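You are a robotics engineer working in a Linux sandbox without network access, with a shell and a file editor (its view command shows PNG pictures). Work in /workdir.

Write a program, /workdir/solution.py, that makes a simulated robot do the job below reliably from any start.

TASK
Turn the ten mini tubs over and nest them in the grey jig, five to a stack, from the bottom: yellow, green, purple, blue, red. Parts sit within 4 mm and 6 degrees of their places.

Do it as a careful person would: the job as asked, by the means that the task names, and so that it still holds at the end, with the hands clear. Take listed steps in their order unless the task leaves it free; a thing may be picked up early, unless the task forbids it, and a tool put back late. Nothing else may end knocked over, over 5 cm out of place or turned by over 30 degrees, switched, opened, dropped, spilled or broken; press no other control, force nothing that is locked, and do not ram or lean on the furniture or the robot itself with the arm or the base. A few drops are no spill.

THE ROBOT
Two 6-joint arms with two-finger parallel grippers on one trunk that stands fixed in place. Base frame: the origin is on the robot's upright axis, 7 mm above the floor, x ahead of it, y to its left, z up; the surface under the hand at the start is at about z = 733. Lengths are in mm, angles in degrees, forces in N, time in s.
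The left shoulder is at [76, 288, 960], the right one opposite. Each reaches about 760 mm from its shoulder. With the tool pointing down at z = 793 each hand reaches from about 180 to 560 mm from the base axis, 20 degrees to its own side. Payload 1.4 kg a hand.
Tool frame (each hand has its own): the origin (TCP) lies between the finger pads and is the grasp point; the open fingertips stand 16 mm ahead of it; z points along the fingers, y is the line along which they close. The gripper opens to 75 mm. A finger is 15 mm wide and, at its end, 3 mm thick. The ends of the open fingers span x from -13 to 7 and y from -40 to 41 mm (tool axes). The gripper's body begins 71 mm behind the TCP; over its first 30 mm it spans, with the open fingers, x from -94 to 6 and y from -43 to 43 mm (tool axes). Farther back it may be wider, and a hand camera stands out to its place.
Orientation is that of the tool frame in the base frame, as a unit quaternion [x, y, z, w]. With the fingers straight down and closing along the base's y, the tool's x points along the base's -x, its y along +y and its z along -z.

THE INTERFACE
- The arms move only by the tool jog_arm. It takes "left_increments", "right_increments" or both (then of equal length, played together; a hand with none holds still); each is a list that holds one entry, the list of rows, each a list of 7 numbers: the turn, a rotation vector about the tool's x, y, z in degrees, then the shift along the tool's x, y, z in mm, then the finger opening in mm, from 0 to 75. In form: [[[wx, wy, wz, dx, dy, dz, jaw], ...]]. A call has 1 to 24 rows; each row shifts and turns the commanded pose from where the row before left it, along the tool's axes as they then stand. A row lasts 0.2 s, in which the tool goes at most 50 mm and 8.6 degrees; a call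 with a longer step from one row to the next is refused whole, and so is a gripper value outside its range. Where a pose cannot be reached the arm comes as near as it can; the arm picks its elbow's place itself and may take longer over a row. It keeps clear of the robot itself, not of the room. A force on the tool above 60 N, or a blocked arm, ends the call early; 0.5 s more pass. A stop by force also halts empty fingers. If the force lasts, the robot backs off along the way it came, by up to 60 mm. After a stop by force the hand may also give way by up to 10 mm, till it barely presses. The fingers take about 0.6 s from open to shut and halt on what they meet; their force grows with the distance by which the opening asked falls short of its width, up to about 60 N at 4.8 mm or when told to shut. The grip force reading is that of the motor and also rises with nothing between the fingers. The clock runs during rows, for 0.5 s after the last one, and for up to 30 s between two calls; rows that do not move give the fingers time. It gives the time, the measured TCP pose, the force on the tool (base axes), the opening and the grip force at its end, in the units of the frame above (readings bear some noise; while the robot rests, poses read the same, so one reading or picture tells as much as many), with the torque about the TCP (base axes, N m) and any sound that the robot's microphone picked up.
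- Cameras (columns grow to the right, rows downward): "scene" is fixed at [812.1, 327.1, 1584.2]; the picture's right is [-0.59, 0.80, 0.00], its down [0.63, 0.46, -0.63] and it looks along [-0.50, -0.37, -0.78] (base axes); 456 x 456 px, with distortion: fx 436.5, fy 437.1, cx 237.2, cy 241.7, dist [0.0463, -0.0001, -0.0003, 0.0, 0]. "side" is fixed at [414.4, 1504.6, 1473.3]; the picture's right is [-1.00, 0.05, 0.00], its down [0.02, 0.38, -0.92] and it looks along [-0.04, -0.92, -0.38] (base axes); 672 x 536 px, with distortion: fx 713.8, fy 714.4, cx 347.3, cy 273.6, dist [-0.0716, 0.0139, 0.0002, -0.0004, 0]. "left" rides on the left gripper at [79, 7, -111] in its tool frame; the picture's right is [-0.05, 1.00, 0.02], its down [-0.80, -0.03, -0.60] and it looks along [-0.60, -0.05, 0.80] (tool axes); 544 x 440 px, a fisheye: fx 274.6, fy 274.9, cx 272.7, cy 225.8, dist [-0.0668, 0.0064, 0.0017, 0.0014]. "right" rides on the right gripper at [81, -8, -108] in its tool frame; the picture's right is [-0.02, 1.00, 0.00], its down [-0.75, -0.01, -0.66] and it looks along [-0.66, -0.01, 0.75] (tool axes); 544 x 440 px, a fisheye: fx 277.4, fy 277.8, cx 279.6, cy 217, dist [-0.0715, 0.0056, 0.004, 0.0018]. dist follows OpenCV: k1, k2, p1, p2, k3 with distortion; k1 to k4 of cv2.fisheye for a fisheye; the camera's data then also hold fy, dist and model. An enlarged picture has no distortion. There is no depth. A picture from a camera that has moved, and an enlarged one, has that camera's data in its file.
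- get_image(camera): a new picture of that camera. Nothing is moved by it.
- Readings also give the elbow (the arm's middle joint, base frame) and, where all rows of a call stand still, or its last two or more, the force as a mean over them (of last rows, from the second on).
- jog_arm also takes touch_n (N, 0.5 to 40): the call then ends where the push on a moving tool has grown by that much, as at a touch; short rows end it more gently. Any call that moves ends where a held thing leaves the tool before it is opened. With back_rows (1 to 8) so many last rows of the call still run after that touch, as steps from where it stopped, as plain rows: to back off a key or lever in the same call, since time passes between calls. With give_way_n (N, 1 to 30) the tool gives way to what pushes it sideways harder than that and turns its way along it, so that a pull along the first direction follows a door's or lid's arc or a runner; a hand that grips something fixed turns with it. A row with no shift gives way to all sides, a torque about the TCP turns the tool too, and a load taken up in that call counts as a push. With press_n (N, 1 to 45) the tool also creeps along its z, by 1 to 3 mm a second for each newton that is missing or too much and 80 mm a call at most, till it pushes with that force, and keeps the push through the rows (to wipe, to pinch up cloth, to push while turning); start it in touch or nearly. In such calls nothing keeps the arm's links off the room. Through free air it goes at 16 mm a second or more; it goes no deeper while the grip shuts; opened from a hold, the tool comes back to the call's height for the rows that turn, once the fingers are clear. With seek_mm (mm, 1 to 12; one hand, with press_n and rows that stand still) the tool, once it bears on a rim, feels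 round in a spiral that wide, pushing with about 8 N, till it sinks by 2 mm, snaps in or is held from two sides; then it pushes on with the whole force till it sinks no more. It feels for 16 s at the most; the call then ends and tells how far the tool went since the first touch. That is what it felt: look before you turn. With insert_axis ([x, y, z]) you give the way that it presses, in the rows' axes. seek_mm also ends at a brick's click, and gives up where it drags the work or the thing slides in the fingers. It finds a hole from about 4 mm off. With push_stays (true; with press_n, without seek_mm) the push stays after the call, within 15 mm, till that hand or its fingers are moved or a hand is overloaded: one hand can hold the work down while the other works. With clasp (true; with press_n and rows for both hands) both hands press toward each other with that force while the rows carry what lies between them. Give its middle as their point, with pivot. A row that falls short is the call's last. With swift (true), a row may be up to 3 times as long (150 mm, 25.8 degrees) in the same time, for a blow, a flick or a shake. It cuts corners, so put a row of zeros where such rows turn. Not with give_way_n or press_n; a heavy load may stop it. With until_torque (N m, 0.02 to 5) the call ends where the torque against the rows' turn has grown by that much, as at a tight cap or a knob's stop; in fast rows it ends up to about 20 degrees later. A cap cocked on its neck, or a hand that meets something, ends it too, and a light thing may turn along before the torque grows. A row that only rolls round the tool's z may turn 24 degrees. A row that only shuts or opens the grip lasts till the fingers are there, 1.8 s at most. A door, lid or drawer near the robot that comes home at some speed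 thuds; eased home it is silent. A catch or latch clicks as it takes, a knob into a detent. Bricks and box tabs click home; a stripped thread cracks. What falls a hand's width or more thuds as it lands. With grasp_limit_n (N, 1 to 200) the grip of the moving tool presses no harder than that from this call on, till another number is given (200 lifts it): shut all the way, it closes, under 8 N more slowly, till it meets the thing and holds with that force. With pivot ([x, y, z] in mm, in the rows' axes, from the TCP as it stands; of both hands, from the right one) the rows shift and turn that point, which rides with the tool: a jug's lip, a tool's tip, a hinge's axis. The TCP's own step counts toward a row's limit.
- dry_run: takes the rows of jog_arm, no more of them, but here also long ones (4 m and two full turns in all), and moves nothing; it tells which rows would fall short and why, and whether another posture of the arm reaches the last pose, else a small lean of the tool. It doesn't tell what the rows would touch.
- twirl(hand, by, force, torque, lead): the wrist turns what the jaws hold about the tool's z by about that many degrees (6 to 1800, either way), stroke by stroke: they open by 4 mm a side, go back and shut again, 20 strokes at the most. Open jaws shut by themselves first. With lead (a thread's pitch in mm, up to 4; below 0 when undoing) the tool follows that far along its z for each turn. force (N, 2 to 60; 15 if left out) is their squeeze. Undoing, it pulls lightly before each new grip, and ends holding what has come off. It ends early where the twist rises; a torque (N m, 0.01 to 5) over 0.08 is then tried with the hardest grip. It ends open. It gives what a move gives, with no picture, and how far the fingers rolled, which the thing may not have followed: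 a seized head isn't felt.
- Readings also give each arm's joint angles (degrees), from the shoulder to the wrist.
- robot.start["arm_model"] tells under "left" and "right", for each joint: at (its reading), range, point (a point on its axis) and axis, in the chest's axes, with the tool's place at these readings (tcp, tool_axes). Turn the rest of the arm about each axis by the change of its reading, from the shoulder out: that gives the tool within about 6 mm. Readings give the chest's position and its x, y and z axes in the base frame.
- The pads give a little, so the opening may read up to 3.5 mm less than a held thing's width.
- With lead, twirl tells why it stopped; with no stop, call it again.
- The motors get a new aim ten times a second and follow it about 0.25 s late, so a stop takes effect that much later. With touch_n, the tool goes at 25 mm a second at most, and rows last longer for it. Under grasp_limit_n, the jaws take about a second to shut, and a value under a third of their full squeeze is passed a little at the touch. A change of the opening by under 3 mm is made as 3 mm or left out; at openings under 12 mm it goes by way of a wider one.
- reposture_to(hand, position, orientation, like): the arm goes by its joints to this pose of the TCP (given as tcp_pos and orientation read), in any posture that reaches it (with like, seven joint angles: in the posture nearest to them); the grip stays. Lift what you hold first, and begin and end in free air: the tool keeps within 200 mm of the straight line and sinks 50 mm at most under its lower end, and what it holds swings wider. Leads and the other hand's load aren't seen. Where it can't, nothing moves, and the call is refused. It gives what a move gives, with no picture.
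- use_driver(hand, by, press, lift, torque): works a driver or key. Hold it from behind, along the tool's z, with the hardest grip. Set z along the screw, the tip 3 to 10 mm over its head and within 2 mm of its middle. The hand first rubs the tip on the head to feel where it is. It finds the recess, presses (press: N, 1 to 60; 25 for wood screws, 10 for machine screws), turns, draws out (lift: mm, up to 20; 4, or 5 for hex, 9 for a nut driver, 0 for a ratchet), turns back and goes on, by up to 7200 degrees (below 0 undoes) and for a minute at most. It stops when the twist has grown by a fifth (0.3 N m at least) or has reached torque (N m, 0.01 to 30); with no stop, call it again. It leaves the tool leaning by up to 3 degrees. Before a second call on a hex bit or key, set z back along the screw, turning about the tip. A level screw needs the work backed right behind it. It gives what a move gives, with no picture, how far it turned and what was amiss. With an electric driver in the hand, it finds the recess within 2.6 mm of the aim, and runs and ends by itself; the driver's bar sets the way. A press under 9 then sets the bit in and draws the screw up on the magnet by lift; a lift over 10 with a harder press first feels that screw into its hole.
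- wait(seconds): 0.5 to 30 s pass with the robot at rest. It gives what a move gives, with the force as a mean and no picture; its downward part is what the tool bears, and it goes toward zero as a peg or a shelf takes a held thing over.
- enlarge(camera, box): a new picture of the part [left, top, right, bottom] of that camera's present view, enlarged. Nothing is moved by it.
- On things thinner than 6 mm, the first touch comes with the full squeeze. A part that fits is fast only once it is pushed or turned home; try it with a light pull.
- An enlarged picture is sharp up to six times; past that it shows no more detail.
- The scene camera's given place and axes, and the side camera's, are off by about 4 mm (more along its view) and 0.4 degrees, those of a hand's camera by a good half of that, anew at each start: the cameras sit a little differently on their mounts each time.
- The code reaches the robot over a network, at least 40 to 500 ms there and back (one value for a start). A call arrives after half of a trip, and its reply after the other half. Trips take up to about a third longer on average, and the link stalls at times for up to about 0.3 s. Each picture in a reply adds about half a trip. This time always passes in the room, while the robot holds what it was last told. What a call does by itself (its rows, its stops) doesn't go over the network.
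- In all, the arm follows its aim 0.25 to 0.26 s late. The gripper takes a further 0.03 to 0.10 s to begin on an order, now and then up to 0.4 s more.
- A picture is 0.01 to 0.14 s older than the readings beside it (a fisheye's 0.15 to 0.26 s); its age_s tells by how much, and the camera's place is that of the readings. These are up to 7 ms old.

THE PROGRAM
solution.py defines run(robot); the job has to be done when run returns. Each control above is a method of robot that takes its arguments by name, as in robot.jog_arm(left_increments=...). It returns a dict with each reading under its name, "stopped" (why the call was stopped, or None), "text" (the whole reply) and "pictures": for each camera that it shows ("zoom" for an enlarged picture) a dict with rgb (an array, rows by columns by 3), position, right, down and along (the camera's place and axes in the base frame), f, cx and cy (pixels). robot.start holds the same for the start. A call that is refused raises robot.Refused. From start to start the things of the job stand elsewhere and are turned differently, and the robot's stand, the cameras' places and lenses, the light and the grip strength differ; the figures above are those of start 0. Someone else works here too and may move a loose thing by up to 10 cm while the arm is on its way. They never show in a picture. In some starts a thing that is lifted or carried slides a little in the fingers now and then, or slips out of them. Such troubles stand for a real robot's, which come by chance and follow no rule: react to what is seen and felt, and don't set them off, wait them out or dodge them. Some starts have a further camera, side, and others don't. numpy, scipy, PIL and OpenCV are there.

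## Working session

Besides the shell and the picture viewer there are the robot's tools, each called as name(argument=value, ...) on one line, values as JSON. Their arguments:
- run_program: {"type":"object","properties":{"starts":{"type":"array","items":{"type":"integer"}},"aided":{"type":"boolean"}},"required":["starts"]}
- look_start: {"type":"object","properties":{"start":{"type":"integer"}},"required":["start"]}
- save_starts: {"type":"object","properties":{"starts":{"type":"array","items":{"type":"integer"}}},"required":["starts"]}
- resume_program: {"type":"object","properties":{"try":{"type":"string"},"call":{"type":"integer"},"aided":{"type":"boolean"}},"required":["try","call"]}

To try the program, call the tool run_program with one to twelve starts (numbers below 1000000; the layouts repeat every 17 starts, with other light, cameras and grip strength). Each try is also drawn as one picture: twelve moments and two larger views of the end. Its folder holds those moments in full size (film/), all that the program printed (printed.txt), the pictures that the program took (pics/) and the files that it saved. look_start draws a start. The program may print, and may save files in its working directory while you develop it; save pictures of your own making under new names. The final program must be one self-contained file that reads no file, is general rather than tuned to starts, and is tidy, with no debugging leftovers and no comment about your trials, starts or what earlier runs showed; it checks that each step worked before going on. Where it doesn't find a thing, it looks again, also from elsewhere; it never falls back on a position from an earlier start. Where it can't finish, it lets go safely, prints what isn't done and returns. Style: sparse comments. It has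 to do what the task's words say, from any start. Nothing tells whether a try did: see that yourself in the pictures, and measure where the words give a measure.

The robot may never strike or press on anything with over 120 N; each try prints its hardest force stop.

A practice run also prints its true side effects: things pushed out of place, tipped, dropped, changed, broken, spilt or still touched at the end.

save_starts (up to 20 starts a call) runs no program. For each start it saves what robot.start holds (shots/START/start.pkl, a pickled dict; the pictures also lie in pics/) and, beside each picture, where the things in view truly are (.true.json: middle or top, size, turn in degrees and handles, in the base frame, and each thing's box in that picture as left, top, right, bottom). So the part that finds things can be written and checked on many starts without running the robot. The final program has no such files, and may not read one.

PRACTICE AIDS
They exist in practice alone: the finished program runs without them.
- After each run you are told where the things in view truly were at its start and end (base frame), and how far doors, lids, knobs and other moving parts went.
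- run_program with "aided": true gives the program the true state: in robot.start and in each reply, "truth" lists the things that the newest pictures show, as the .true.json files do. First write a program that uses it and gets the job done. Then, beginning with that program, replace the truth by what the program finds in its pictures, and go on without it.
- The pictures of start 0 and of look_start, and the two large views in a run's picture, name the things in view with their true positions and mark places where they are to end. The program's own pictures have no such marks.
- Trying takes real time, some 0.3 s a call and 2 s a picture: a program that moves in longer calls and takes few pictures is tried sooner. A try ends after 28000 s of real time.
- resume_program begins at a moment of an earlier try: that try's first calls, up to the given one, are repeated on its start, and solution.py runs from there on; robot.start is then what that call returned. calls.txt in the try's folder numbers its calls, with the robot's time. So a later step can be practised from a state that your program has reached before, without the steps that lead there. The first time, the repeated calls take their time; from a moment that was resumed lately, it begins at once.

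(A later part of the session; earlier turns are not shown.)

```bash
cd /workdir/dev && ls && wc -l src/* && cat src/00_head.py src/10_geom.py src/20_shape.py src/30_view.py
```

```text
base0.py
build.sh
chk.py
dv.py
ed.py
kin0.py
lg.sh
load.py
mont.py
mot0.py
ov.py
rl.py
sm.sh
src
src_016
src_018
st1.py
st2.py
t1.py
t10.py
t11.py
t12.py
t13.py
t14.py
t15.py
t16.py
t17.py
t18.py
t19.py
t2.py
t20.py
t21.py
t22.py
t23.py
t24.py
t25.py
t26.py
t27.py
t28.py
t3.py
t4.py
t5.py
t6.py
t7.py
t8.py
t9.py
tail.py
v_geom.py
v_shape.py
v_view.py
vw.py
x1.py
x2.py
   41 src/00_head.py
   51 src/10_geom.py
   98 src/20_shape.py
  188 src/30_view.py
   50 src/35_find.py
  188 src/40_arm.py
  212 src/45_bench.py
  355 src/50_job.py
 1183 total
"""Turn ten mini tubs over and nest them in the jig.

One hand takes a tub by its base and holds it out; the other takes it by the rim and sets it in the
jig. Each step is guided and checked by fitting models of the tubs and the jig to the pictures.
"""

from collections import namedtuple
from contextlib import suppress
from copy import copy
from functools import cached_property
from itertools import cycle, product

import cv2
import numpy as np
from scipy.ndimage import gaussian_filter1d, maximum_filter1d
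from scipy.optimize import minimize
from scipy.spatial import ConvexHull
from scipy.spatial.transform import Rotation

ORDER = ("yellow", "green", "purple", "blue", "red")
HUES = {"yellow": 128, "green": 208, "purple": -32, "blue": -96, "red": 28}
GREY = None

# Half sizes in mm at scale 1. A tub's frame is at its middle, x along it, z toward its opening.
TUB = np.array([65.0, 43.0, 28.0])
BASE = np.array([50.0, 28.7])
DRAFT = 10.0
PLATE = np.array([75.4, 114.8, 5.5])
POCKET_Y = 63.7
NEST_STEP = 12.0

TIP = 16.0
OPEN = 75.0
GRIP_FORCE = 22
JOINTS = [0, 1, 3, 4, 5, 6]
SQUARE = np.array([0.0, 0, 90, 90, 90, 0])  # the posture in which all joint axes lie along the base's
TRAIL = np.array([0.36, 1.35, 1.1, 1.15, 0.95, 0.8])  # degrees by which friction keeps each joint behind its aim
TABLE_Z = 735.0
PIXEL_OFFSET = 0.5
TRIALS = np.random.default_rng(0).normal(size=(1500, 6))

inv, norm = np.linalg.inv, np.linalg.norm
UP = np.array([0.0, 0.0, 1.0])


def rot(degrees):
    return cv2.Rodrigues(np.radians(np.asarray(degrees, float)))[0]


def rotvec(R):
    return np.degrees(Rotation.from_matrix(R).as_rotvec())


def pose(R=np.eye(3), p=(0, 0, 0)):
    T = np.eye(4)
    T[:3, :3], T[:3, 3] = R, p
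    return T


def shift(x=0.0, y=0.0, z=0.0):
    return pose(p=(x, y, z))


def turn(x=0.0, y=0.0, z=0.0):
    return pose(rot([x, y, z]))


def hinge(point, degrees):
    R = rot(degrees)
    return pose(R, point - R @ point)


def apply(T, points):
    return np.asarray(points, float) @ T[:3, :3].T + T[:3, 3]


def unit(v):
    return v / (norm(v, axis=-1, keepdims=True) + 1e-12)


def gap(A, B):
    """Distance in mm and angle in degrees between two poses."""
    return norm(A[:3, 3] - B[:3, 3]), norm(rotvec(A[:3, :3].T @ B[:3, :3]))


def blend(A, B, share):
    return pose(A[:3, :3] @ rot(share * rotvec(A[:3, :3].T @ B[:3, :3])), A[:3, 3] + share * (B[:3, 3] - A[:3, 3]))


def alike(T, other):
    """A tub looks the same after a half turn; of its two poses, the one nearer to the other."""
    return T if T[:3, 0] @ other[:3, 0] > 0 else T @ turn(z=180)


class Shape:
    """Convex solids, with points along their edges and the two face normals at each point."""

    def __init__(self, solids, lines=(), spacing=4.0):
        self.solids = [np.asarray(v, float) for v in solids]
        faces, edges = [], list(lines)
        for vertices in self.solids:
            hull = ConvexHull(vertices)
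            faces.append(np.unique(hull.equations.round(4), axis=0))
            for i, j in ((i, j) for i, row in enumerate(hull.neighbors) for j in row if j > i):
                n1, n2 = hull.equations[i, :3], hull.equations[j, :3]
                if n1 @ n2 < 0.9999:
                    a, b = vertices[np.intersect1d(hull.simplices[i], hull.simplices[j])]
                    edges.append((a, b, n1, n2))
        self.planes = np.array([np.resize(planes, (max(map(len, faces)), 4)) for planes in faces])
        rows = []
        for a, b, n1, n2 in edges:
            count = max(1, round(norm(b - a) / spacing))
            for t in (np.arange(count) + 0.5) / count:
                rows.append(np.r_[a + t * (b - a), unit(b - a), n1, n2, norm(b - a) / count])
        rows = np.array(rows)
        self.points, self.tangents, self.n1, self.n2 = np.split(rows[:, :12], 4, axis=1)
        self.lengths = rows[:, 12]
        self.crease = (self.n1 * self.n2).sum(1) < 0.75

    def joined(self, other, T):
        """This shape together with another one at pose T in its frame."""
        both, planes = copy(self), [*self.planes, *other.planes @ inv(T)]
        both.planes = np.array([np.resize(faces, (max(map(len, planes)), 4)) for faces in planes])
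        both.points = np.r_[self.points, apply(T, other.points)]
        both.tangents = np.r_[self.tangents, other.tangents @ T[:3, :3].T]
        both.n1, both.n2 = np.r_[self.n1, other.n1 @ T[:3, :3].T], np.r_[self.n2, other.n2 @ T[:3, :3].T]
        both.lengths, both.crease = np.r_[self.lengths, other.lengths], np.r_[self.crease, other.crease]
        return both

    def crossed(self, eye, points, end=1.0, margin=-0.3):
        """Which rays from the eye through the points meet a solid before `end` times their length."""
        rate = self.planes[..., :3] @ (points - eye).T + 1e-9
        t = (margin - self.planes @ np.r_[eye, 1])[..., None] / rate
        enter = np.where(rate < 0, t, 0).max(1, initial=0)
        return (enter < np.where(rate > 0, t, end).min(1, initial=end)).any(0)

    def distance(self, points):
        """Roughly how far the points lie outside the shape."""
        return (self.planes[..., :3] @ points.T + self.planes[..., 3:]).max(1).min(0)

    def facing(self, eye):
        """For each edge point, how many of its two faces are turned to the eye."""
        return sum(np.einsum("nk,nk->n", eye - self.points, normals) > 0 for normals in (self.n1, self.n2))

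    def edges_from(self, eye, stride=1):
        """Indices of the edge points that show from the eye."""
        faces = self.facing(eye)
        seen = np.flatnonzero((faces == 1) | (self.crease & (faces == 2)))[::stride]
        return seen[~self.crossed(eye, self.points[seen])]


def ring(a, b, radius, z):
    """Corner points of a rounded rectangle with half sides a and b."""
    points = []
    for k, (sx, sy) in enumerate(((1, 1), (-1, 1), (-1, -1), (1, -1))):
        for t in np.radians(90 * k + np.array([0, 30, 60, 90])):
            points.append([sx * (a - radius) + radius * np.cos(t), sy * (b - radius) + radius * np.sin(t), z])
    return np.array(points)


def box(x, y, z):
    return np.array([[i, j, k] for i in x for j in y for k in z], float)


def tub_shape(scale, squeeze=0.0):
    (a, b, h), size = TUB, scale * np.array([1, 1 - squeeze, 1])
    body = np.r_[ring(*BASE, 8.5, -h), ring(a - 5.0, b - 4.4, 7.7, h - 1)]
    rim = np.r_[ring(a, b, 12.5, h - 5.6), ring(a - 1.2, b - 1.2, 11.3, h)]
    mouth = ring(a - 5.7, b - 5.7, 7, h - 0.01) * size
    shape = Shape([body * size, rim * size], [(p, q, UP, UP * 1e-3) for p, q in zip(mouth, np.roll(mouth, -1, 0))])
    shape.crease &= shape.points[:, 2] < (h - 0.005) * scale  # the rim's top is rounded
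    return shape


def jig_shape(scale):
    """The jig's frame is in the middle of the plate's top, x along the pockets."""
    a, b, thickness = PLATE
    section = ((0, 0), (4.7, 11.7), (12.2, 11.7), (12.2, 0))
    solids = [box((-a, a), (-b, b), (-thickness, 0))]
    for y, side in product((-POCKET_Y, POCKET_Y), (-1, 1)):
        solids.append([(end, y + side * (29.9 + u), z) for u, z in section for end in (-40.8, 40.8)])
        solids.append([(side * (52.1 + u), y + end, z) for u, z in section for end in (-18.9, 18.9)])
    return Shape([np.array(s) * scale for s in solids], spacing=6.0)


def finger_shape(opening):
    """Both fingers and the gripper's body, in the tool frame."""
    finger = [(x, y, TIP) for x in (-7, 7) for y in (0, 3)] + [(x, y, -60) for x in (-62, 7) for y in (0, 28)]
    fingers = [[(x, side * (opening / 2 + y), z) for x, y, z in finger] for side in (-1, 1)]
    return Shape(fingers + [box((-94, 7), (-45, 45), (-100, -60))], spacing=20)


class View:
    """A picture with its camera's model and pose, and the known solids that hide parts of it."""

    def __init__(self, camera, reply):
        self.camera, picture = camera, reply["pictures"][camera]
        axes = np.column_stack([picture[k] for k in ("right", "down", "along")])
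        self.T = pose(Rotation.from_matrix(axes).as_matrix(), picture["position"])
        self.focal = np.array([picture["f"], picture.get("fy", picture["f"])])
        self.centre = np.array([picture["cx"], picture["cy"]]) - PIXEL_OFFSET
        self.dist = np.array(picture.get("dist", np.zeros(5)), float)
        self.fisheye = picture.get("model") == "fisheye"
        self.rgb = np.asarray(picture["rgb"])
        self.blockers = []
        r, g, b = cv2.split(cv2.GaussianBlur(self.rgb.astype(np.float32), (0, 0), 0.8))
        total = r + g + b + 40
        u, v = r - (g + b) / 2, 0.866 * (g - b)
        self.chroma = np.hypot(u, v)
        self.saturation = self.chroma / (np.maximum(np.maximum(r, g), b) + 8)
        # The hue circle is stretched from red to yellow, where tubs and wood have to be told apart.
        self.hue = np.interp(np.degrees(np.arctan2(v, u)), (-180, -5, 65, 180), (-120, 0, 160, 240)).astype(np.float32)
        self.light = total - 40
        tint = 18 * np.clip(3 * self.saturation - 0.4, 0, 1) * self.chroma / (self.chroma + 12)
        angle = np.radians(self.hue)
        self.channels = [np.log(total) * 22, u / total * 45, v / total * 45, tint * np.cos(angle), tint * np.sin(angle)]
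        lit = np.ones(total.shape, np.uint8)
        if self.fisheye:
            lit[:] = 0
            cv2.fillConvexPoly(lit, cv2.convexHull(cv2.findNonZero((self.light > 30).astype(np.uint8))), 1)
        self.valid = cv2.erode(lit, np.ones((7, 7), np.uint8), borderValue=0).astype(np.float32)

    def project(self, points):
        p = (np.asarray(points, float) - self.T[:3, 3]) @ self.T[:3, :3]
        k = self.dist
        if self.fisheye:
            r = norm(p[..., :2], axis=-1, keepdims=True) + 1e-9
            t = np.minimum(np.arctan2(r, p[..., 2:]), 1.5)
            xy = p[..., :2] / r * t * (1 + k[0] * t**2 + k[1] * t**4 + k[2] * t**6 + k[3] * t**8)
        else:
            xy = p[..., :2] / np.maximum(p[..., 2:], 1)
            r2 = np.minimum((xy**2).sum(-1, keepdims=True), 1.5)
            xy = xy * (1 + k[0] * r2 + k[1] * r2**2)
        return xy * self.focal + self.centre

    def visible(self, points):
        keep = sample(self.valid, self.project(points)) > 0.99 if len(points) else np.zeros(0, bool)
        for shape, T, margin in self.blockers:
            keep &= ~shape.crossed(apply(inv(T), self.T[:3, 3]), apply(inv(T), points), margin=margin)
        return keep

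    def likeness(self, hue):
        """How much each pixel looks like plastic of this hue."""
        if hue is GREY:
            return np.clip((0.36 - self.saturation) / 0.12, 0, 1)
        width = 16 + 200 / (self.chroma + 1)
        return np.exp(-((hue_gap(self.hue, hue) / width) ** 2)) * np.clip((self.saturation - 0.2) / 0.15, 0, 1)

    def paint(self, colour):
        """A map whose mean is large only over a patch of one even hue that may be this colour."""
        return np.exp(3j * np.radians(self.hue)) * (1 - self.likeness(GREY)) * (hue_gap(self.hue, HUES[colour]) < 45)

    @cached_property
    def edge_maps(self):
        """For twelve directions, how near each pixel is to an edge that runs that way."""
        dy, dx = np.gradient(np.stack(self.channels), axis=(1, 2))
        angles = np.radians(np.arange(12, dtype=np.float32) * 15)
        slopes = [norm(dx * np.cos(a) + dy * np.sin(a), axis=0) for a in angles]
        maps, kernel = [], np.ones((5, 5) if self.fisheye else (3, 3))
        for k in range(12):
            edge = np.maximum(slopes[(k + 6) % 12] - slopes[k], 0) ** 2 * self.valid
            maps.append(cv2.blur(cv2.dilate(edge / (edge + 1.0), kernel), (3, 3)))
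        return np.array(maps)


def hue_gap(a, b):
    return np.abs((a - b + 180) % 360 - 180)


def sample(image, pixels):
    pixels = np.asarray(pixels, np.float32)
    flat = pixels.reshape(len(pixels), -1, 2)
    return cv2.remap(image.astype(np.float32, copy=False), flat, None, cv2.INTER_LINEAR).reshape(pixels.shape[:-1])


class Edges:
    """The picture's edges that lie across the edges of a shape at pose T."""

    def __init__(self, view, shape, T, like, reach):
        eye = apply(inv(T), view.T[:3, 3])
        seen = shape.edges_from(eye)
        whole = shape.lengths[seen].sum() + 1e-9
        seen = seen[view.visible(apply(T, shape.points[seen]))]
        self.cover = shape.lengths[seen].sum() / whole
        self.count = len(seen)
        if self.count < 12:
            return
        local = shape.points[seen]
        outline = (shape.facing(eye)[seen] == 1) & ~shape.crossed(eye, local, np.inf)
        points = apply(T, local)
        pixels = view.project(points)
        flow = np.stack([view.project(points + 0.1 * axis) - pixels for axis in T[:3, :3].T], 1) / 0.1
        along = np.einsum("nk,nkj->nj", shape.tangents[seen], flow)
        self.weight = np.minimum(norm(along, axis=1) * shape.lengths[seen] / 5, 1)
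        along = unit(along)
        across = along[:, ::-1] * [1, -1]
        slope = np.einsum("nkj,nj->nk", flow, across)
        outward = np.where((slope * (shape.n1 + shape.n2)[seen]).sum(1, keepdims=True) < 0, -1, 1)
        across, slope = across * outward, slope * outward
        self.jacobian = np.c_[slope, np.radians(np.cross(local, slope))]
        self.fine = np.hypot(0.6, 0.35 * np.median(norm(slope, axis=1)))
        self.radius = int(np.clip(np.percentile(norm(self.jacobian * reach, axis=1), 80), 4 * self.fine, 90))
        steps = np.arange(-self.radius - 3, self.radius + 4)
        grid = pixels[:, None] + steps[:, None] * across[:, None]
        wide = [(grid + offset * along[:, None]).astype(np.float32) for offset in (-1.5, 0, 1.5)]
        profiles = np.stack([sum(sample(image, line) for line in wide) / 3 for image in [like, *view.channels]])
        change = norm(profiles[1:, :, 2:] - profiles[1:, :, :-2], axis=0)
        before, here, after = change[:, 1:-3], change[:, 2:-2], change[:, 3:-1]
        peak = (here > before) & (here >= after) & (sample(view.valid, grid)[:, 3:-3] > 0.99)
        self.offsets = steps[3:-3] + peak * 0.5 * (before - after) / np.minimum(before - 2 * here + after, -1e-6)
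        self.strength = peak * here**3 / (here**3 + 2.5**3)
        inside, outside = profiles[0, :, :-6], profiles[0, :, 6:]
        self.quality = self.strength * np.where(
            outline[:, None],
            (0.25 + 0.75 * inside) * (0.4 + 0.6 * np.clip(1.5 * (inside - outside), 0, 1)),
            0.15 + 0.55 * np.maximum(inside, outside),
        )

    def nearness(self, step, sigma):
        return np.exp(-0.5 * ((self.offsets - (self.jacobian @ step)[:, None]) / sigma) ** 2)

    def support(self, values):
        near = self.nearness(np.zeros(6), 1.3 * self.fine)
        return self.weight @ (values * near).max(1) / self.weight.sum()

    def guesses(self, spread, count):
        """The best few of many trial steps, each unlike the others."""
        trials = TRIALS * spread
        blur = max(1.0, self.radius / 12)
        field = gaussian_filter1d(maximum_filter1d(self.quality, 2 * int(blur) + 1, axis=1), blur, axis=1)
        moves = trials @ self.jacobian.T
        columns = np.clip(moves.round().astype(int) + self.radius, 0, 2 * self.radius)
        scores = field[np.arange(self.count), columns] @ self.weight
        chosen = []
        for _ in range(count):
            best = scores.argmax()
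            chosen.append(trials[best])
            scores[np.abs(moves - moves[best]).mean(1) < 1.5 * blur] = -1
        return chosen

    def solve(self, drift, spread, sigmas):
        """The pose step that best lays the shape's edges on the picture's."""
        step, prior = np.zeros(6), 1 / spread**2
        for sigma in sigmas:
            pull = self.quality * self.nearness(step, sigma)
            total = pull.sum(1)
            aim = (pull * self.offsets).sum(1) / (total + 1e-9)
            weighted = self.jacobian.T * (self.weight * total / (total + 0.25) / (2 * sigma**2))
            step = np.linalg.solve(weighted @ self.jacobian + np.diag(prior), weighted @ aim - prior * drift)
        return step


Fit = namedtuple("Fit", "T score edges cover")


def fit(view, shape, start, spread, hues, guesses=4):
    """Pose of a shape near `start`; spread gives its doubt along and about its own axes."""
    spread = np.maximum(np.array(spread, float), 0.01)
    like = np.max([view.likeness(hue) for hue in hues], 0).astype(np.float32)
    best = Fit(start, 0.0, 0.0, 0.0)
    first = Edges(view, shape, start, like, 2.2 * spread)
    if first.count < 12:
        return best
    for step in first.guesses(spread, guesses) + [np.zeros(6)]:
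        T = start
        for share in (0.8, 0.4, 0.15, 0.0, 0.0):
            T = T @ pose(rot(step[3:]), step[:3])
            edges = Edges(view, shape, T, like, share * spread)
            if edges.count < 12:
                break
            moved = inv(start) @ T
            drift = np.r_[moved[:3, 3], rotvec(moved[:3, :3])]
            step = edges.solve(drift, spread, np.geomspace(edges.radius / 2.5, max(edges.radius / 8, edges.fine), 6))
        else:
            score = edges.support(edges.quality) * np.exp(-0.004 * ((drift / spread) ** 2).sum())
            if score > best.score:
                best = Fit(T, score, edges.support(edges.strength), edges.cover)
    return best
```

```bash
cd /workdir/dev && cat src/35_find.py src/40_arm.py src/45_bench.py
```

```text
def search(view, shape, stances, area, paint, count):
    """Likely poses of a shape that rests in one of these stances within area (x0, x1, y0, y1)."""
    cell, (height, width) = 72, paint.shape
    slides = np.array(list(product(np.arange(-cell / 2, cell / 2, 4), repeat=2)))

    def indices(pixels):
        moved = np.tensordot(np.c_[np.ones(len(slides)), slides], pixels, 1)
        columns, rows = (moved + 0.5).astype(np.int32).transpose(1, 0, 2)
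        return rows.clip(0, height - 1) * width + columns.clip(0, width - 1)

    found = []
    for x, y in product(np.arange(area[0] + cell / 2, area[1], cell), np.arange(area[2] + cell / 2, area[3], cell)):
        middles = np.c_[slides + (x, y), np.full(len(slides), stances[0][2, 3])]
        if sample(np.abs(paint), view.project(middles)).mean() < 0.1:
            continue
        for stance in stances:
            T = shift(x, y) @ stance
            seen = shape.edges_from(apply(inv(T), view.T[:3, 3]), 3)
            points = apply(T, shape.points[seen])
            pixels, *flow = view.project(points + np.eye(3, k=-1)[:, None])
            along = view.project(points + shape.tangents[seen] @ T[:3, :3].T) - pixels
            bins = np.round(np.degrees(np.arctan2(along[:, 1], along[:, 0])) / 15).astype(np.int32) % 12
            outline = np.array([pixels, *(flow - pixels)]).transpose(0, 2, 1)
            inner = 0.7 * outline[..., ::3] + 0.3 * outline.mean(2, keepdims=True)
            weight = norm(along, axis=1)
            scores = view.edge_maps.take(bins * paint.size + indices(outline)) @ weight / weight.sum()
            scores *= np.abs(paint.take(indices(inner)).mean(1)) ** 3
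            found.append((scores.max(), shift(*slides[scores.argmax()]) @ T))
    chosen = []
    for _, T in sorted(found, key=lambda item: -item[0]):
        if all(gap(T, other)[0] > 30 or T[:3, 2] @ other[:3, 2] < 0.5 for other in chosen):
            chosen.append(T)
            if len(chosen) == count:
                break
    return chosen


def inner_hue(view, shape, T):
    """The hue just within the edges of a shape at T."""
    points = apply(T, shape.points[shape.edges_from(apply(inv(T), view.T[:3, 3]))])
    pixels = view.project(points[view.visible(points)])
    columns, rows = (pixels + 3 * unit(view.project(T[:3, 3]) - pixels)).round().astype(int).T
    hues = view.hue[rows, columns][view.saturation[rows, columns] > 0.3]
    return np.median(hues) if len(hues) > 8 else None


def colour_of(hue):
    return min(HUES, key=lambda name: hue_gap(hue, HUES[name]))


class Trouble(Exception):
    """A step did not work."""


class Arm:
    """One arm: a turning base, three parallel hinges and a wrist whose last two axes meet."""

    def __init__(self, name, start):
        self.name, self.side = name, 1 if name == "left" else -1
        model = start["arm_model"][name]
        at, self.limits, points, axes = (np.array(model[key])[JOINTS] for key in ("at", "range", "point", "axis"))
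        T = pose(np.array(start["chest axes"]).T, start["chest position"])
        self.points, self.axes = np.zeros((6, 3)), np.zeros((6, 3))
        for k, axis in enumerate(unit(axes)):
            self.points[k], self.axes[k] = apply(T, points[k]), (T[:3, :3] @ axis).round()
            T = T @ hinge(points[k], axis * (SQUARE[k] - at[k]))
        self.points[:, 1] = self.points[0, 1]
        self.end = pose((T[:3, :3] @ np.array(model["tool_axes"]).T).round(), apply(T, model["tcp"]))
        self.wrist = np.r_[self.points[5, :2], self.points[4, 2]]
        self.read(start)
        self.mount = inv(self.tool) @ View(name, start).T
        self.aim, self.heading, self.jaw = self.q, np.zeros(6), OPEN
        self.friction = np.ones((2, 6))  # as a share of the usual, for either way of turning
        self.load = None
        self.jig = None  # where the jig lies by this arm's readings
        self.skew = None  # from the camera's pose as read to its true one, at a lookout

    def read(self, reply):
        turned = Rotation.from_quat(reply[self.name + "_orientation"]).as_matrix()
        self.locate(pose(turned, reply[self.name + "_tcp_pos"]))
        self.opening = reply[self.name + "_opening"]

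    def locate(self, tool):
        self.tool, self.q = tool, self.solve(tool)

    def forward(self, q):
        T = np.eye(4)
        for angle, point, axis in zip(q - SQUARE, self.points, self.axes):
            T = T @ hinge(point, axis * angle)
        return T @ self.end

    def solve(self, tool):
        """Joint angles for a tool pose, whatever the joints' ranges; the arm is straight if it is too far."""
        foot, shoulder, elbow, forearm_end = self.points[:4]
        wrist = apply(tool @ inv(self.end), self.wrist) - foot
        swivel = np.degrees(np.arctan2(wrist[1], wrist[0]))
        back = rot([0, 0, -swivel])
        R = back @ tool[:3, :3] @ self.end[:3, :3].T
        pitch, lean, roll = np.degrees(np.arctan2([R[0, 2], -R[1, 2], R[1, 0]], [R[2, 2], norm(R[1, :2]), R[1, 1]]))
        target = back @ wrist + foot - shoulder - rot([0, pitch, 0]) @ (self.wrist - forearm_end)
        target, upper, fore = (complex(v[2], v[0]) for v in (target, elbow - shoulder, forearm_end - elbow))
        bend = np.arccos(np.clip((abs(target) ** 2 - abs(upper) ** 2 - abs(fore) ** 2) / abs(2 * upper * fore), -1, 1))
        second = bend - np.angle(fore / upper)
        first, second = np.degrees([np.angle(target / (upper + fore * np.exp(1j * second))), second])
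        third = (pitch - first - second + 270) % 360 - 270
        return SQUARE + self.axes.sum(1) * [swivel, first, second, third, lean, roll]

    def inverse(self, tool):
        q = self.solve(tool)
        if self.slack(q) < 0:
            raise Trouble(f"a pose is out of the {self.name} hand's reach")
        return q

    def slack(self, q):
        return min(np.min(q - self.limits[:, 0]), np.min(self.limits[:, 1] - q), (q[2] - 18) / 2) - 2.5

    def ease(self, *poses):
        """Degrees left to the nearest joint end at these poses; negative if one is out of reach."""
        return min(self.slack(self.solve(T)) for T in poses)

    def line(self, goal, start=None):
        """Joint path along a straight line of the tool."""
        start = self.tool if start is None else start
        distance, angle = gap(start, goal)
        shares = np.linspace(0, 1, int(max(distance / 10, angle / 3)) + 2)
        return [self.solve(start)] + [self.inverse(blend(start, goal, share)) for share in shares[1:]]

    def swing(self, goal, start=None):
        """Joint path on which all joints turn evenly."""
        return list(np.linspace(self.q if start is None else self.solve(start), self.inverse(goal), 16))

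    def raised(self, T):
        """A pose over T that clears everything on the table, drawn in and tilted outward as far as need be."""
        out = unit((T[:3, 3] - self.points[0]) * [1, 1, 0])
        over = np.r_[T[:2, 3], max(T[2, 3], TABLE_Z + 215)]
        poses = (pose(rot(2 * k * np.cross(out, UP)) @ T[:3, :3], over - 10 * k * out) for k in range(16))
        return next((raised for raised in poses if self.ease(raised) > 3), T)

    def travel(self, goal):
        first, last = self.raised(self.tool), self.raised(goal)
        return self.swing(first) + self.swing(last, first) + self.swing(goal, last)

    def trail(self, q):
        """The joints' usual friction in this posture; the shoulder's grows with its load."""
        reach = norm((apply(self.forward(q) @ inv(self.end), self.wrist) - self.points[0])[:2])
        return TRAIL * [1, max(reach / 350, 0.7), 1, 1, 1, 1]

    def rows(self, path, speed):
        """Rows for a joint path; each joint is aimed ahead of it by as much as it has lately trailed."""
        path = np.array(path)
        poses = [self.forward(q) for q in path]
        costs = [max(d / speed, a / 7, 1e-6) for d, a in map(gap, poses, poses[1:])]
        marks = np.r_[0, np.cumsum(costs)]
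        count = int(marks[-1]) + (3 if marks[-1] > 1 else 1)
        pace = np.minimum(np.minimum(np.arange(1, count + 1), np.arange(count, 0, -1)), 3)
        lead, last, rows = self.aim - self.q, self.q, []
        ways = np.array([[1], [-1]])
        felt = np.where(self.heading == ways, np.clip(ways * lead / self.trail(last), 0.4, 1.9), self.friction)
        self.friction += 0.3 * (felt - self.friction)
        for mark in np.cumsum(pace) / pace.sum() * marks[-1]:
            q = np.array([np.interp(mark, marks, angles) for angles in path.T])
            wanted = np.where(q > last, felt[0], -felt[1]) * self.trail(q)
            lead = lead + (wanted - lead) * np.minimum(np.abs(q - last) / 0.12, 1)
            aim = np.clip(q + lead, self.limits[:, 0] + 0.5, self.limits[:, 1] - 0.5)
            rows += steps(self.forward(self.aim), self.forward(aim), self.jaw)
            self.aim, self.heading, last = aim, np.clip(self.heading + (q - last) / 0.06, -1, 1), q
        return rows


def steps(A, B, jaw):
    distance, angle = gap(A, B)
    count = int(max(distance / 49, angle / 8.4)) + 1
    moves = [inv(blend(A, B, k / count)) @ blend(A, B, (k + 1) / count) for k in range(count)]
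    return [np.r_[rotvec(T[:3, :3]), T[:3, 3], jaw].tolist() for T in moves]


class Rig:
    """Both arms and the cameras."""

    def __init__(self, robot):
        self.robot = robot
        self.arms = [Arm(name, robot.start) for name in ("left", "right")]

    def other(self, arm):
        return self.arms[arm is self.arms[0]]

    def jog(self, rows, **options):
        try:
            reply = self.robot.jog_arm(**{arm.name + "_increments": [part] for arm, part in rows.items()}, **options)
        except self.robot.Refused as refusal:
            self.anchor()
            raise Trouble(f"a move was refused: {refusal}") from None
        for arm in self.arms:
            arm.read(reply)
        if reply["stopped"] or "out of reach" in reply["text"]:
            short = max(np.abs(arm.aim - arm.q).max() for arm in rows)
            self.anchor()
            if reply["stopped"] or short > 5:
                raise Trouble(reply["stopped"] or "a move fell short")

    def anchor(self):
        """Make the commanded poses the measured ones, as rows count from the commanded pose."""
        for arm in self.arms:
            arm.aim, arm.heading = arm.q, np.zeros(6)
            with suppress(self.robot.Refused):
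                self.robot.reposture_to(
                    hand=arm.name,
                    position=arm.tool[:3, 3].tolist(),
                    orientation=Rotation.from_matrix(arm.tool[:3, :3]).as_quat().tolist(),
                    like=np.insert(arm.q, 2, 0).tolist(),
                )

    def follow(self, paths, speed=36.0, rest=3):
        rows = {arm: arm.rows(path, speed) for arm, path in paths.items()}
        count = max(map(len, rows.values())) + rest
        for arm, part in rows.items():
            part += [[0.0] * 6 + [arm.jaw]] * (count - len(part))
        for first in range(0, count, 24):
            self.jog({arm: part[first : first + 24] for arm, part in rows.items()})

    def go(self, arm, goal, speed=14.0, within=np.inf):
        """Go straight to a pose, and make up for what is left beyond `within` mm along its axes."""
        for _ in range(3):
            self.follow({arm: arm.line(goal)}, speed)
            left = np.abs(inv(goal) @ arm.tool)[:3, 3]
            if (left < within).all():
                return
            if left.max() > 18:
                raise Trouble(f"something holds the {arm.name} hand back")

    def grip(self, arm, opening):
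        arm.jaw = float(opening)
        self.jog({arm: [[0.0] * 6 + [arm.jaw]] * 3}, grasp_limit_n=GRIP_FORCE)

    def look(self, camera):
        return View(camera, self.robot.get_image(camera=camera))


DOWN = turn(y=180)
SHELF = Shape([box((-80, 165), (-428, 428), (800, 862))], spacing=500)  # the slab that carries the arms
AREA = (150, 870, -720, 720)  # what either hand may reach
MIDDLE = (250, 700, -290, 290)  # what both may reach
LOOKOUTS = ((280, 240, 1035, 10), (400, 200, 985, 5), (330, 430, 1020, 10), (260, 170, 965, -10))  # x, y, z, pitch
SEEN, SURE = 0.36, 0.45  # scores of a fit


class Tub:
    def __init__(self, colour, T):
        self.colour, self.T, self.in_hand = colour, T, None


def best(fits):
    return max(fits, key=lambda found: found.score, default=Fit(np.eye(4), 0.0, 0.0, 0.0))


class Bench(Rig):
    """What lies where, as far as the cameras have shown it."""

    def __init__(self, robot):
        super().__init__(robot)
        self.jig, self.loose, self.stacks = None, [], {1: 0, -1: 0}
        self.hues = {camera: dict(HUES) for camera in robot.start["pictures"]}
        self.lookouts = cycle(LOOKOUTS)
        self.set_scale(1.0)

    def set_scale(self, scale):
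        self.scale, self.half = scale, TUB * scale
        self.tub_shape, self.jig_shape = tub_shape(scale), jig_shape(scale)

    def seat(self, pocket, level=None):
        """A nested tub's pose in the jig's frame; without a level, that of the next one."""
        level = self.stacks[pocket] if level is None else level
        return shift(0, pocket * POCKET_Y * self.scale, self.half[2] + level * NEST_STEP * self.scale) @ turn(z=180)

    def open_pockets(self):
        return [pocket for pocket, count in self.stacks.items() if count == min(self.stacks.values())]

    def nested(self, jig, but=0):
        """Poses of the nested tubs, but for so many from the top of each stack."""
        return [jig @ self.seat(pocket, level) for pocket, count in self.stacks.items() for level in range(count - but)]

    def room(self, points, tub):
        """How far these points keep from the jig and from all tubs but this one."""
        tubs = self.nested(self.jig) + [other.T for other in self.loose if other is not tub]
        things = [(self.jig_shape, self.jig)] + [(self.tub_shape, T) for T in tubs]
        near = [(shape, T) for shape, T in things if norm(points - T[:3, 3], axis=1).min() < 170]
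        return min((shape.distance(apply(inv(T), points)).min() for shape, T in near), default=50)

    def missing(self, colour):
        nested = sum(count > ORDER.index(colour) for count in self.stacks.values())
        return 2 - nested - sum(tub.colour == colour for tub in self.loose)

    def behind(self, view, poses):
        """The same view, with what tubs at these poses hide left out."""
        view = copy(view)
        view.blockers = view.blockers + [(self.tub_shape, T, 2.0) for T in poses]
        return view

    def stances(self, tilts):
        """Poses of a tub on the table, turned all ways round."""
        poses = []
        for tilt in tilts:
            lowest = apply(tilt, np.vstack(self.tub_shape.solids))[:, 2].min()
            angles = range(0, 180 if abs(tilt[2, 2]) > 0.99 else 360, 10)
            poses += [shift(z=TABLE_Z - lowest) @ turn(z=angle) @ tilt for angle in angles]
        return poses

    def hand_view(self, arm):
        view = self.look(arm.name)
        arm.locate(view.T @ inv(arm.mount))
        view.blockers = [(finger_shape(arm.opening), arm.tool, 2.0), (SHELF, np.eye(4), 0.0)]
        return view

    def match(self, view, colour, near, spread, guesses=4):
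        """Fit a tub near a pose, and keep up with how this camera renders its colour."""
        known = self.hues[view.camera]
        found = fit(view, self.tub_shape, near, spread, [known[colour]], guesses)
        hue = inner_hue(view, self.tub_shape, found.T)
        if hue is None or colour_of(hue) != colour:
            return found._replace(score=0.0)
        if hue_gap(hue, known[colour]) > 5:
            found = best([found, fit(view, self.tub_shape, found.T, np.multiply(spread, 0.5), [hue], 1)])
        if found.score > SURE:
            known[colour] = hue
        return found

    def see(self, view, colour, near, spread):
        found = self.match(view, colour, near, spread, 6)
        if found.score < SURE:
            found = best([found, self.match(view, colour, near, np.multiply(spread, 2), 16)])
        if found.score < 0.22 or found.edges < 0.45:
            raise Trouble(f"a {colour} tub is not where it was expected")
        return found.T

    def see_jig(self, view, near, spread):
        """Fit the jig together with the top tub of each stack."""
        shape, hues, found = self.jig_shape, [GREY], Fit(near, 0.0, 0.0, 0.0)
        for pocket, count in self.stacks.items():
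            if count:
                shape = shape.joined(self.tub_shape, self.seat(pocket, count - 1))
                hues.append(self.hues[view.camera][ORDER[count - 1]])
        for factor, guesses in ((1, 8), (2, 24)):
            rough = fit(self.behind(view, self.nested(near, 1)), shape, near, np.multiply(spread, factor), hues, guesses)
            found = best([found, fit(self.behind(view, self.nested(rough.T, 1)), shape, rough.T, FINE, hues)])
            if found.score > SURE:
                break
        if found.score < 0.3:
            raise Trouble("the jig is not where it was expected")
        return found.T

    def sightings(self, view, colour, stances, area, spread, count):
        likely = search(view, self.tub_shape, stances, area, view.paint(colour), count)
        fits = [self.match(view, colour, T, spread, 2) for T in likely]
        return [found for found in fits if found.score > 0.25 and found.cover > 0.4]

    def search_jig(self, view, area, spread):
        stances = [shift(z=TABLE_Z + PLATE[2]) @ turn(z=angle) for angle in range(-90, 90, 6)]
        likely = search(view, self.jig_shape, stances, area, view.likeness(GREY), 4)
        return best(fit(view, self.jig_shape, T, spread, [GREY]) for T in likely)

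    def look_out(self):
        """Views of the table from the scene camera and from both hands, each time from another place."""
        x, y, z, pitch = next(self.lookouts)
        for arm in sorted(self.arms, key=lambda arm: arm.side * arm.tool[1, 3]):
            arm.jaw = OPEN
            self.follow({arm: arm.travel(shift(x, y * arm.side, z) @ turn(y=-pitch) @ DOWN)})
        return [self.look("scene")] + [self.hand_view(arm) for arm in self.arms]

    def align(self, view, arm):
        """Correct a hand camera's pose by the jig that it shows."""
        with suppress(Trouble):
            if arm.skew is None:
                near = self.search_jig(view, around(self.jig, 140), ROUGH).T
            else:
                near = view.T @ inv(view.T @ arm.skew) @ self.jig
            arm.skew = inv(view.T) @ self.jig @ inv(self.see_jig(view, near, (8, 8, 8, 2, 2, 2))) @ view.T
            note("skew", arm.name, arm.skew)
        if arm.skew is not None:
            view.T = view.T @ arm.skew
            view.blockers[0] = (finger_shape(arm.opening), view.T @ inv(arm.mount), 2.0)

    def gauge(self, views):
        """The size of the things, from how large the tubs look in the fixed camera."""
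        sizes = []
        for view, colour in product(views, ORDER):
            eye = view.T[:3, 3]
            for T in search(view, self.tub_shape, self.stances([DOWN]), AREA, view.paint(colour), 2):
                trials = (pose(T[:3, :3], eye + (T[:3, 3] - eye) * k) for k in (0.93, 0.965, 1, 1.035, 1.07))
                found = best(self.match(view, colour, near, (8, 8, 8, 0.5, 0.5, 4), 1) for near in trials)
                sizes.append((found.score * found.cover, (eye[2] - T[2, 3]) / (eye[2] - found.T[2, 3])))
        sizes = [size for score, size in sorted(sizes)[-7:] if score > 0.3]
        if sizes:
            self.set_scale(self.scale * np.median(sizes))

    def survey(self):
        scenes = [View("scene", self.robot.start)]
        for _ in LOOKOUTS:
            scene, *hands = self.look_out()
            scenes.append(scene)
            self.gauge(scenes)
            jig = best(self.search_jig(view, MIDDLE, (4, 4, 1, 0.1, 0.1, 3)) for view in scenes)
            if jig.score < 0.3:
                jig = best(self.search_jig(view, MIDDLE, ROUGH) for view in hands)
            if jig.score > 0.3:
                break
        else:
            raise Trouble("the jig was not found")
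        self.jig = jig.T
        note("scale", self.scale, "jig", jig.score, self.jig)
        for view, arm in zip(hands, self.arms):
            self.align(view, arm)
        for colour in ORDER:
            self.collect(scenes + hands, colour, self.stances([DOWN]), (5, 5, 4, 1.5, 1.5, 4), 5)

    def collect(self, views, colour, stances, spread, count):
        """Add the missing tubs of a colour, taking the poses on which the views agree best."""
        views = [self.behind(view, self.nested(self.jig)) for view in views]
        rated = []
        for view in views:
            for found in self.sightings(view, colour, stances, AREA, spread, count):
                fits = [found] + [self.match(v, colour, found.T, (6, 6, 6, 2, 2, 2), 1) for v in views if v is not view]
                rated.append((norm([other.score * min(1, 1.3 * other.cover) for other in fits], 3), found.T))
        for rating, T in sorted(rated, key=lambda item: -item[0]):
            if all(gap(T, tub.T)[0] > 70 for tub in self.loose if tub.colour == colour):
                note("   ", colour, rating, T, "TAKEN" if rating > SEEN and self.missing(colour) else "rejected")
                if rating < SEEN or not self.missing(colour):
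                    break
                self.loose.append(Tub(colour, T))

    def find(self, colour):
        """Look for the tubs of a colour anew, however they may lie."""
        for _ in LOOKOUTS:
            scene, *hands = self.look_out()
            for view, arm in zip(hands, self.arms):
                self.align(view, arm)
            self.collect([scene] + hands, colour, self.stances(RESTING), LOOSE, 8)
            if not self.missing(colour):
                return
        if all(tub.colour != colour for tub in self.loose):
            raise Trouble(f"a {colour} tub was not found")


def around(T, reach):
    return T[0, 3] - reach, T[0, 3] + reach, T[1, 3] - reach, T[1, 3] + reach


RESTING = (DOWN, turn(), turn(x=74), turn(y=73))
FINE, LOOSE, ROUGH = (3, 3, 3, 2, 2, 2), (8, 8, 8, 7, 7, 7), (12, 12, 12, 4, 4, 5)
```

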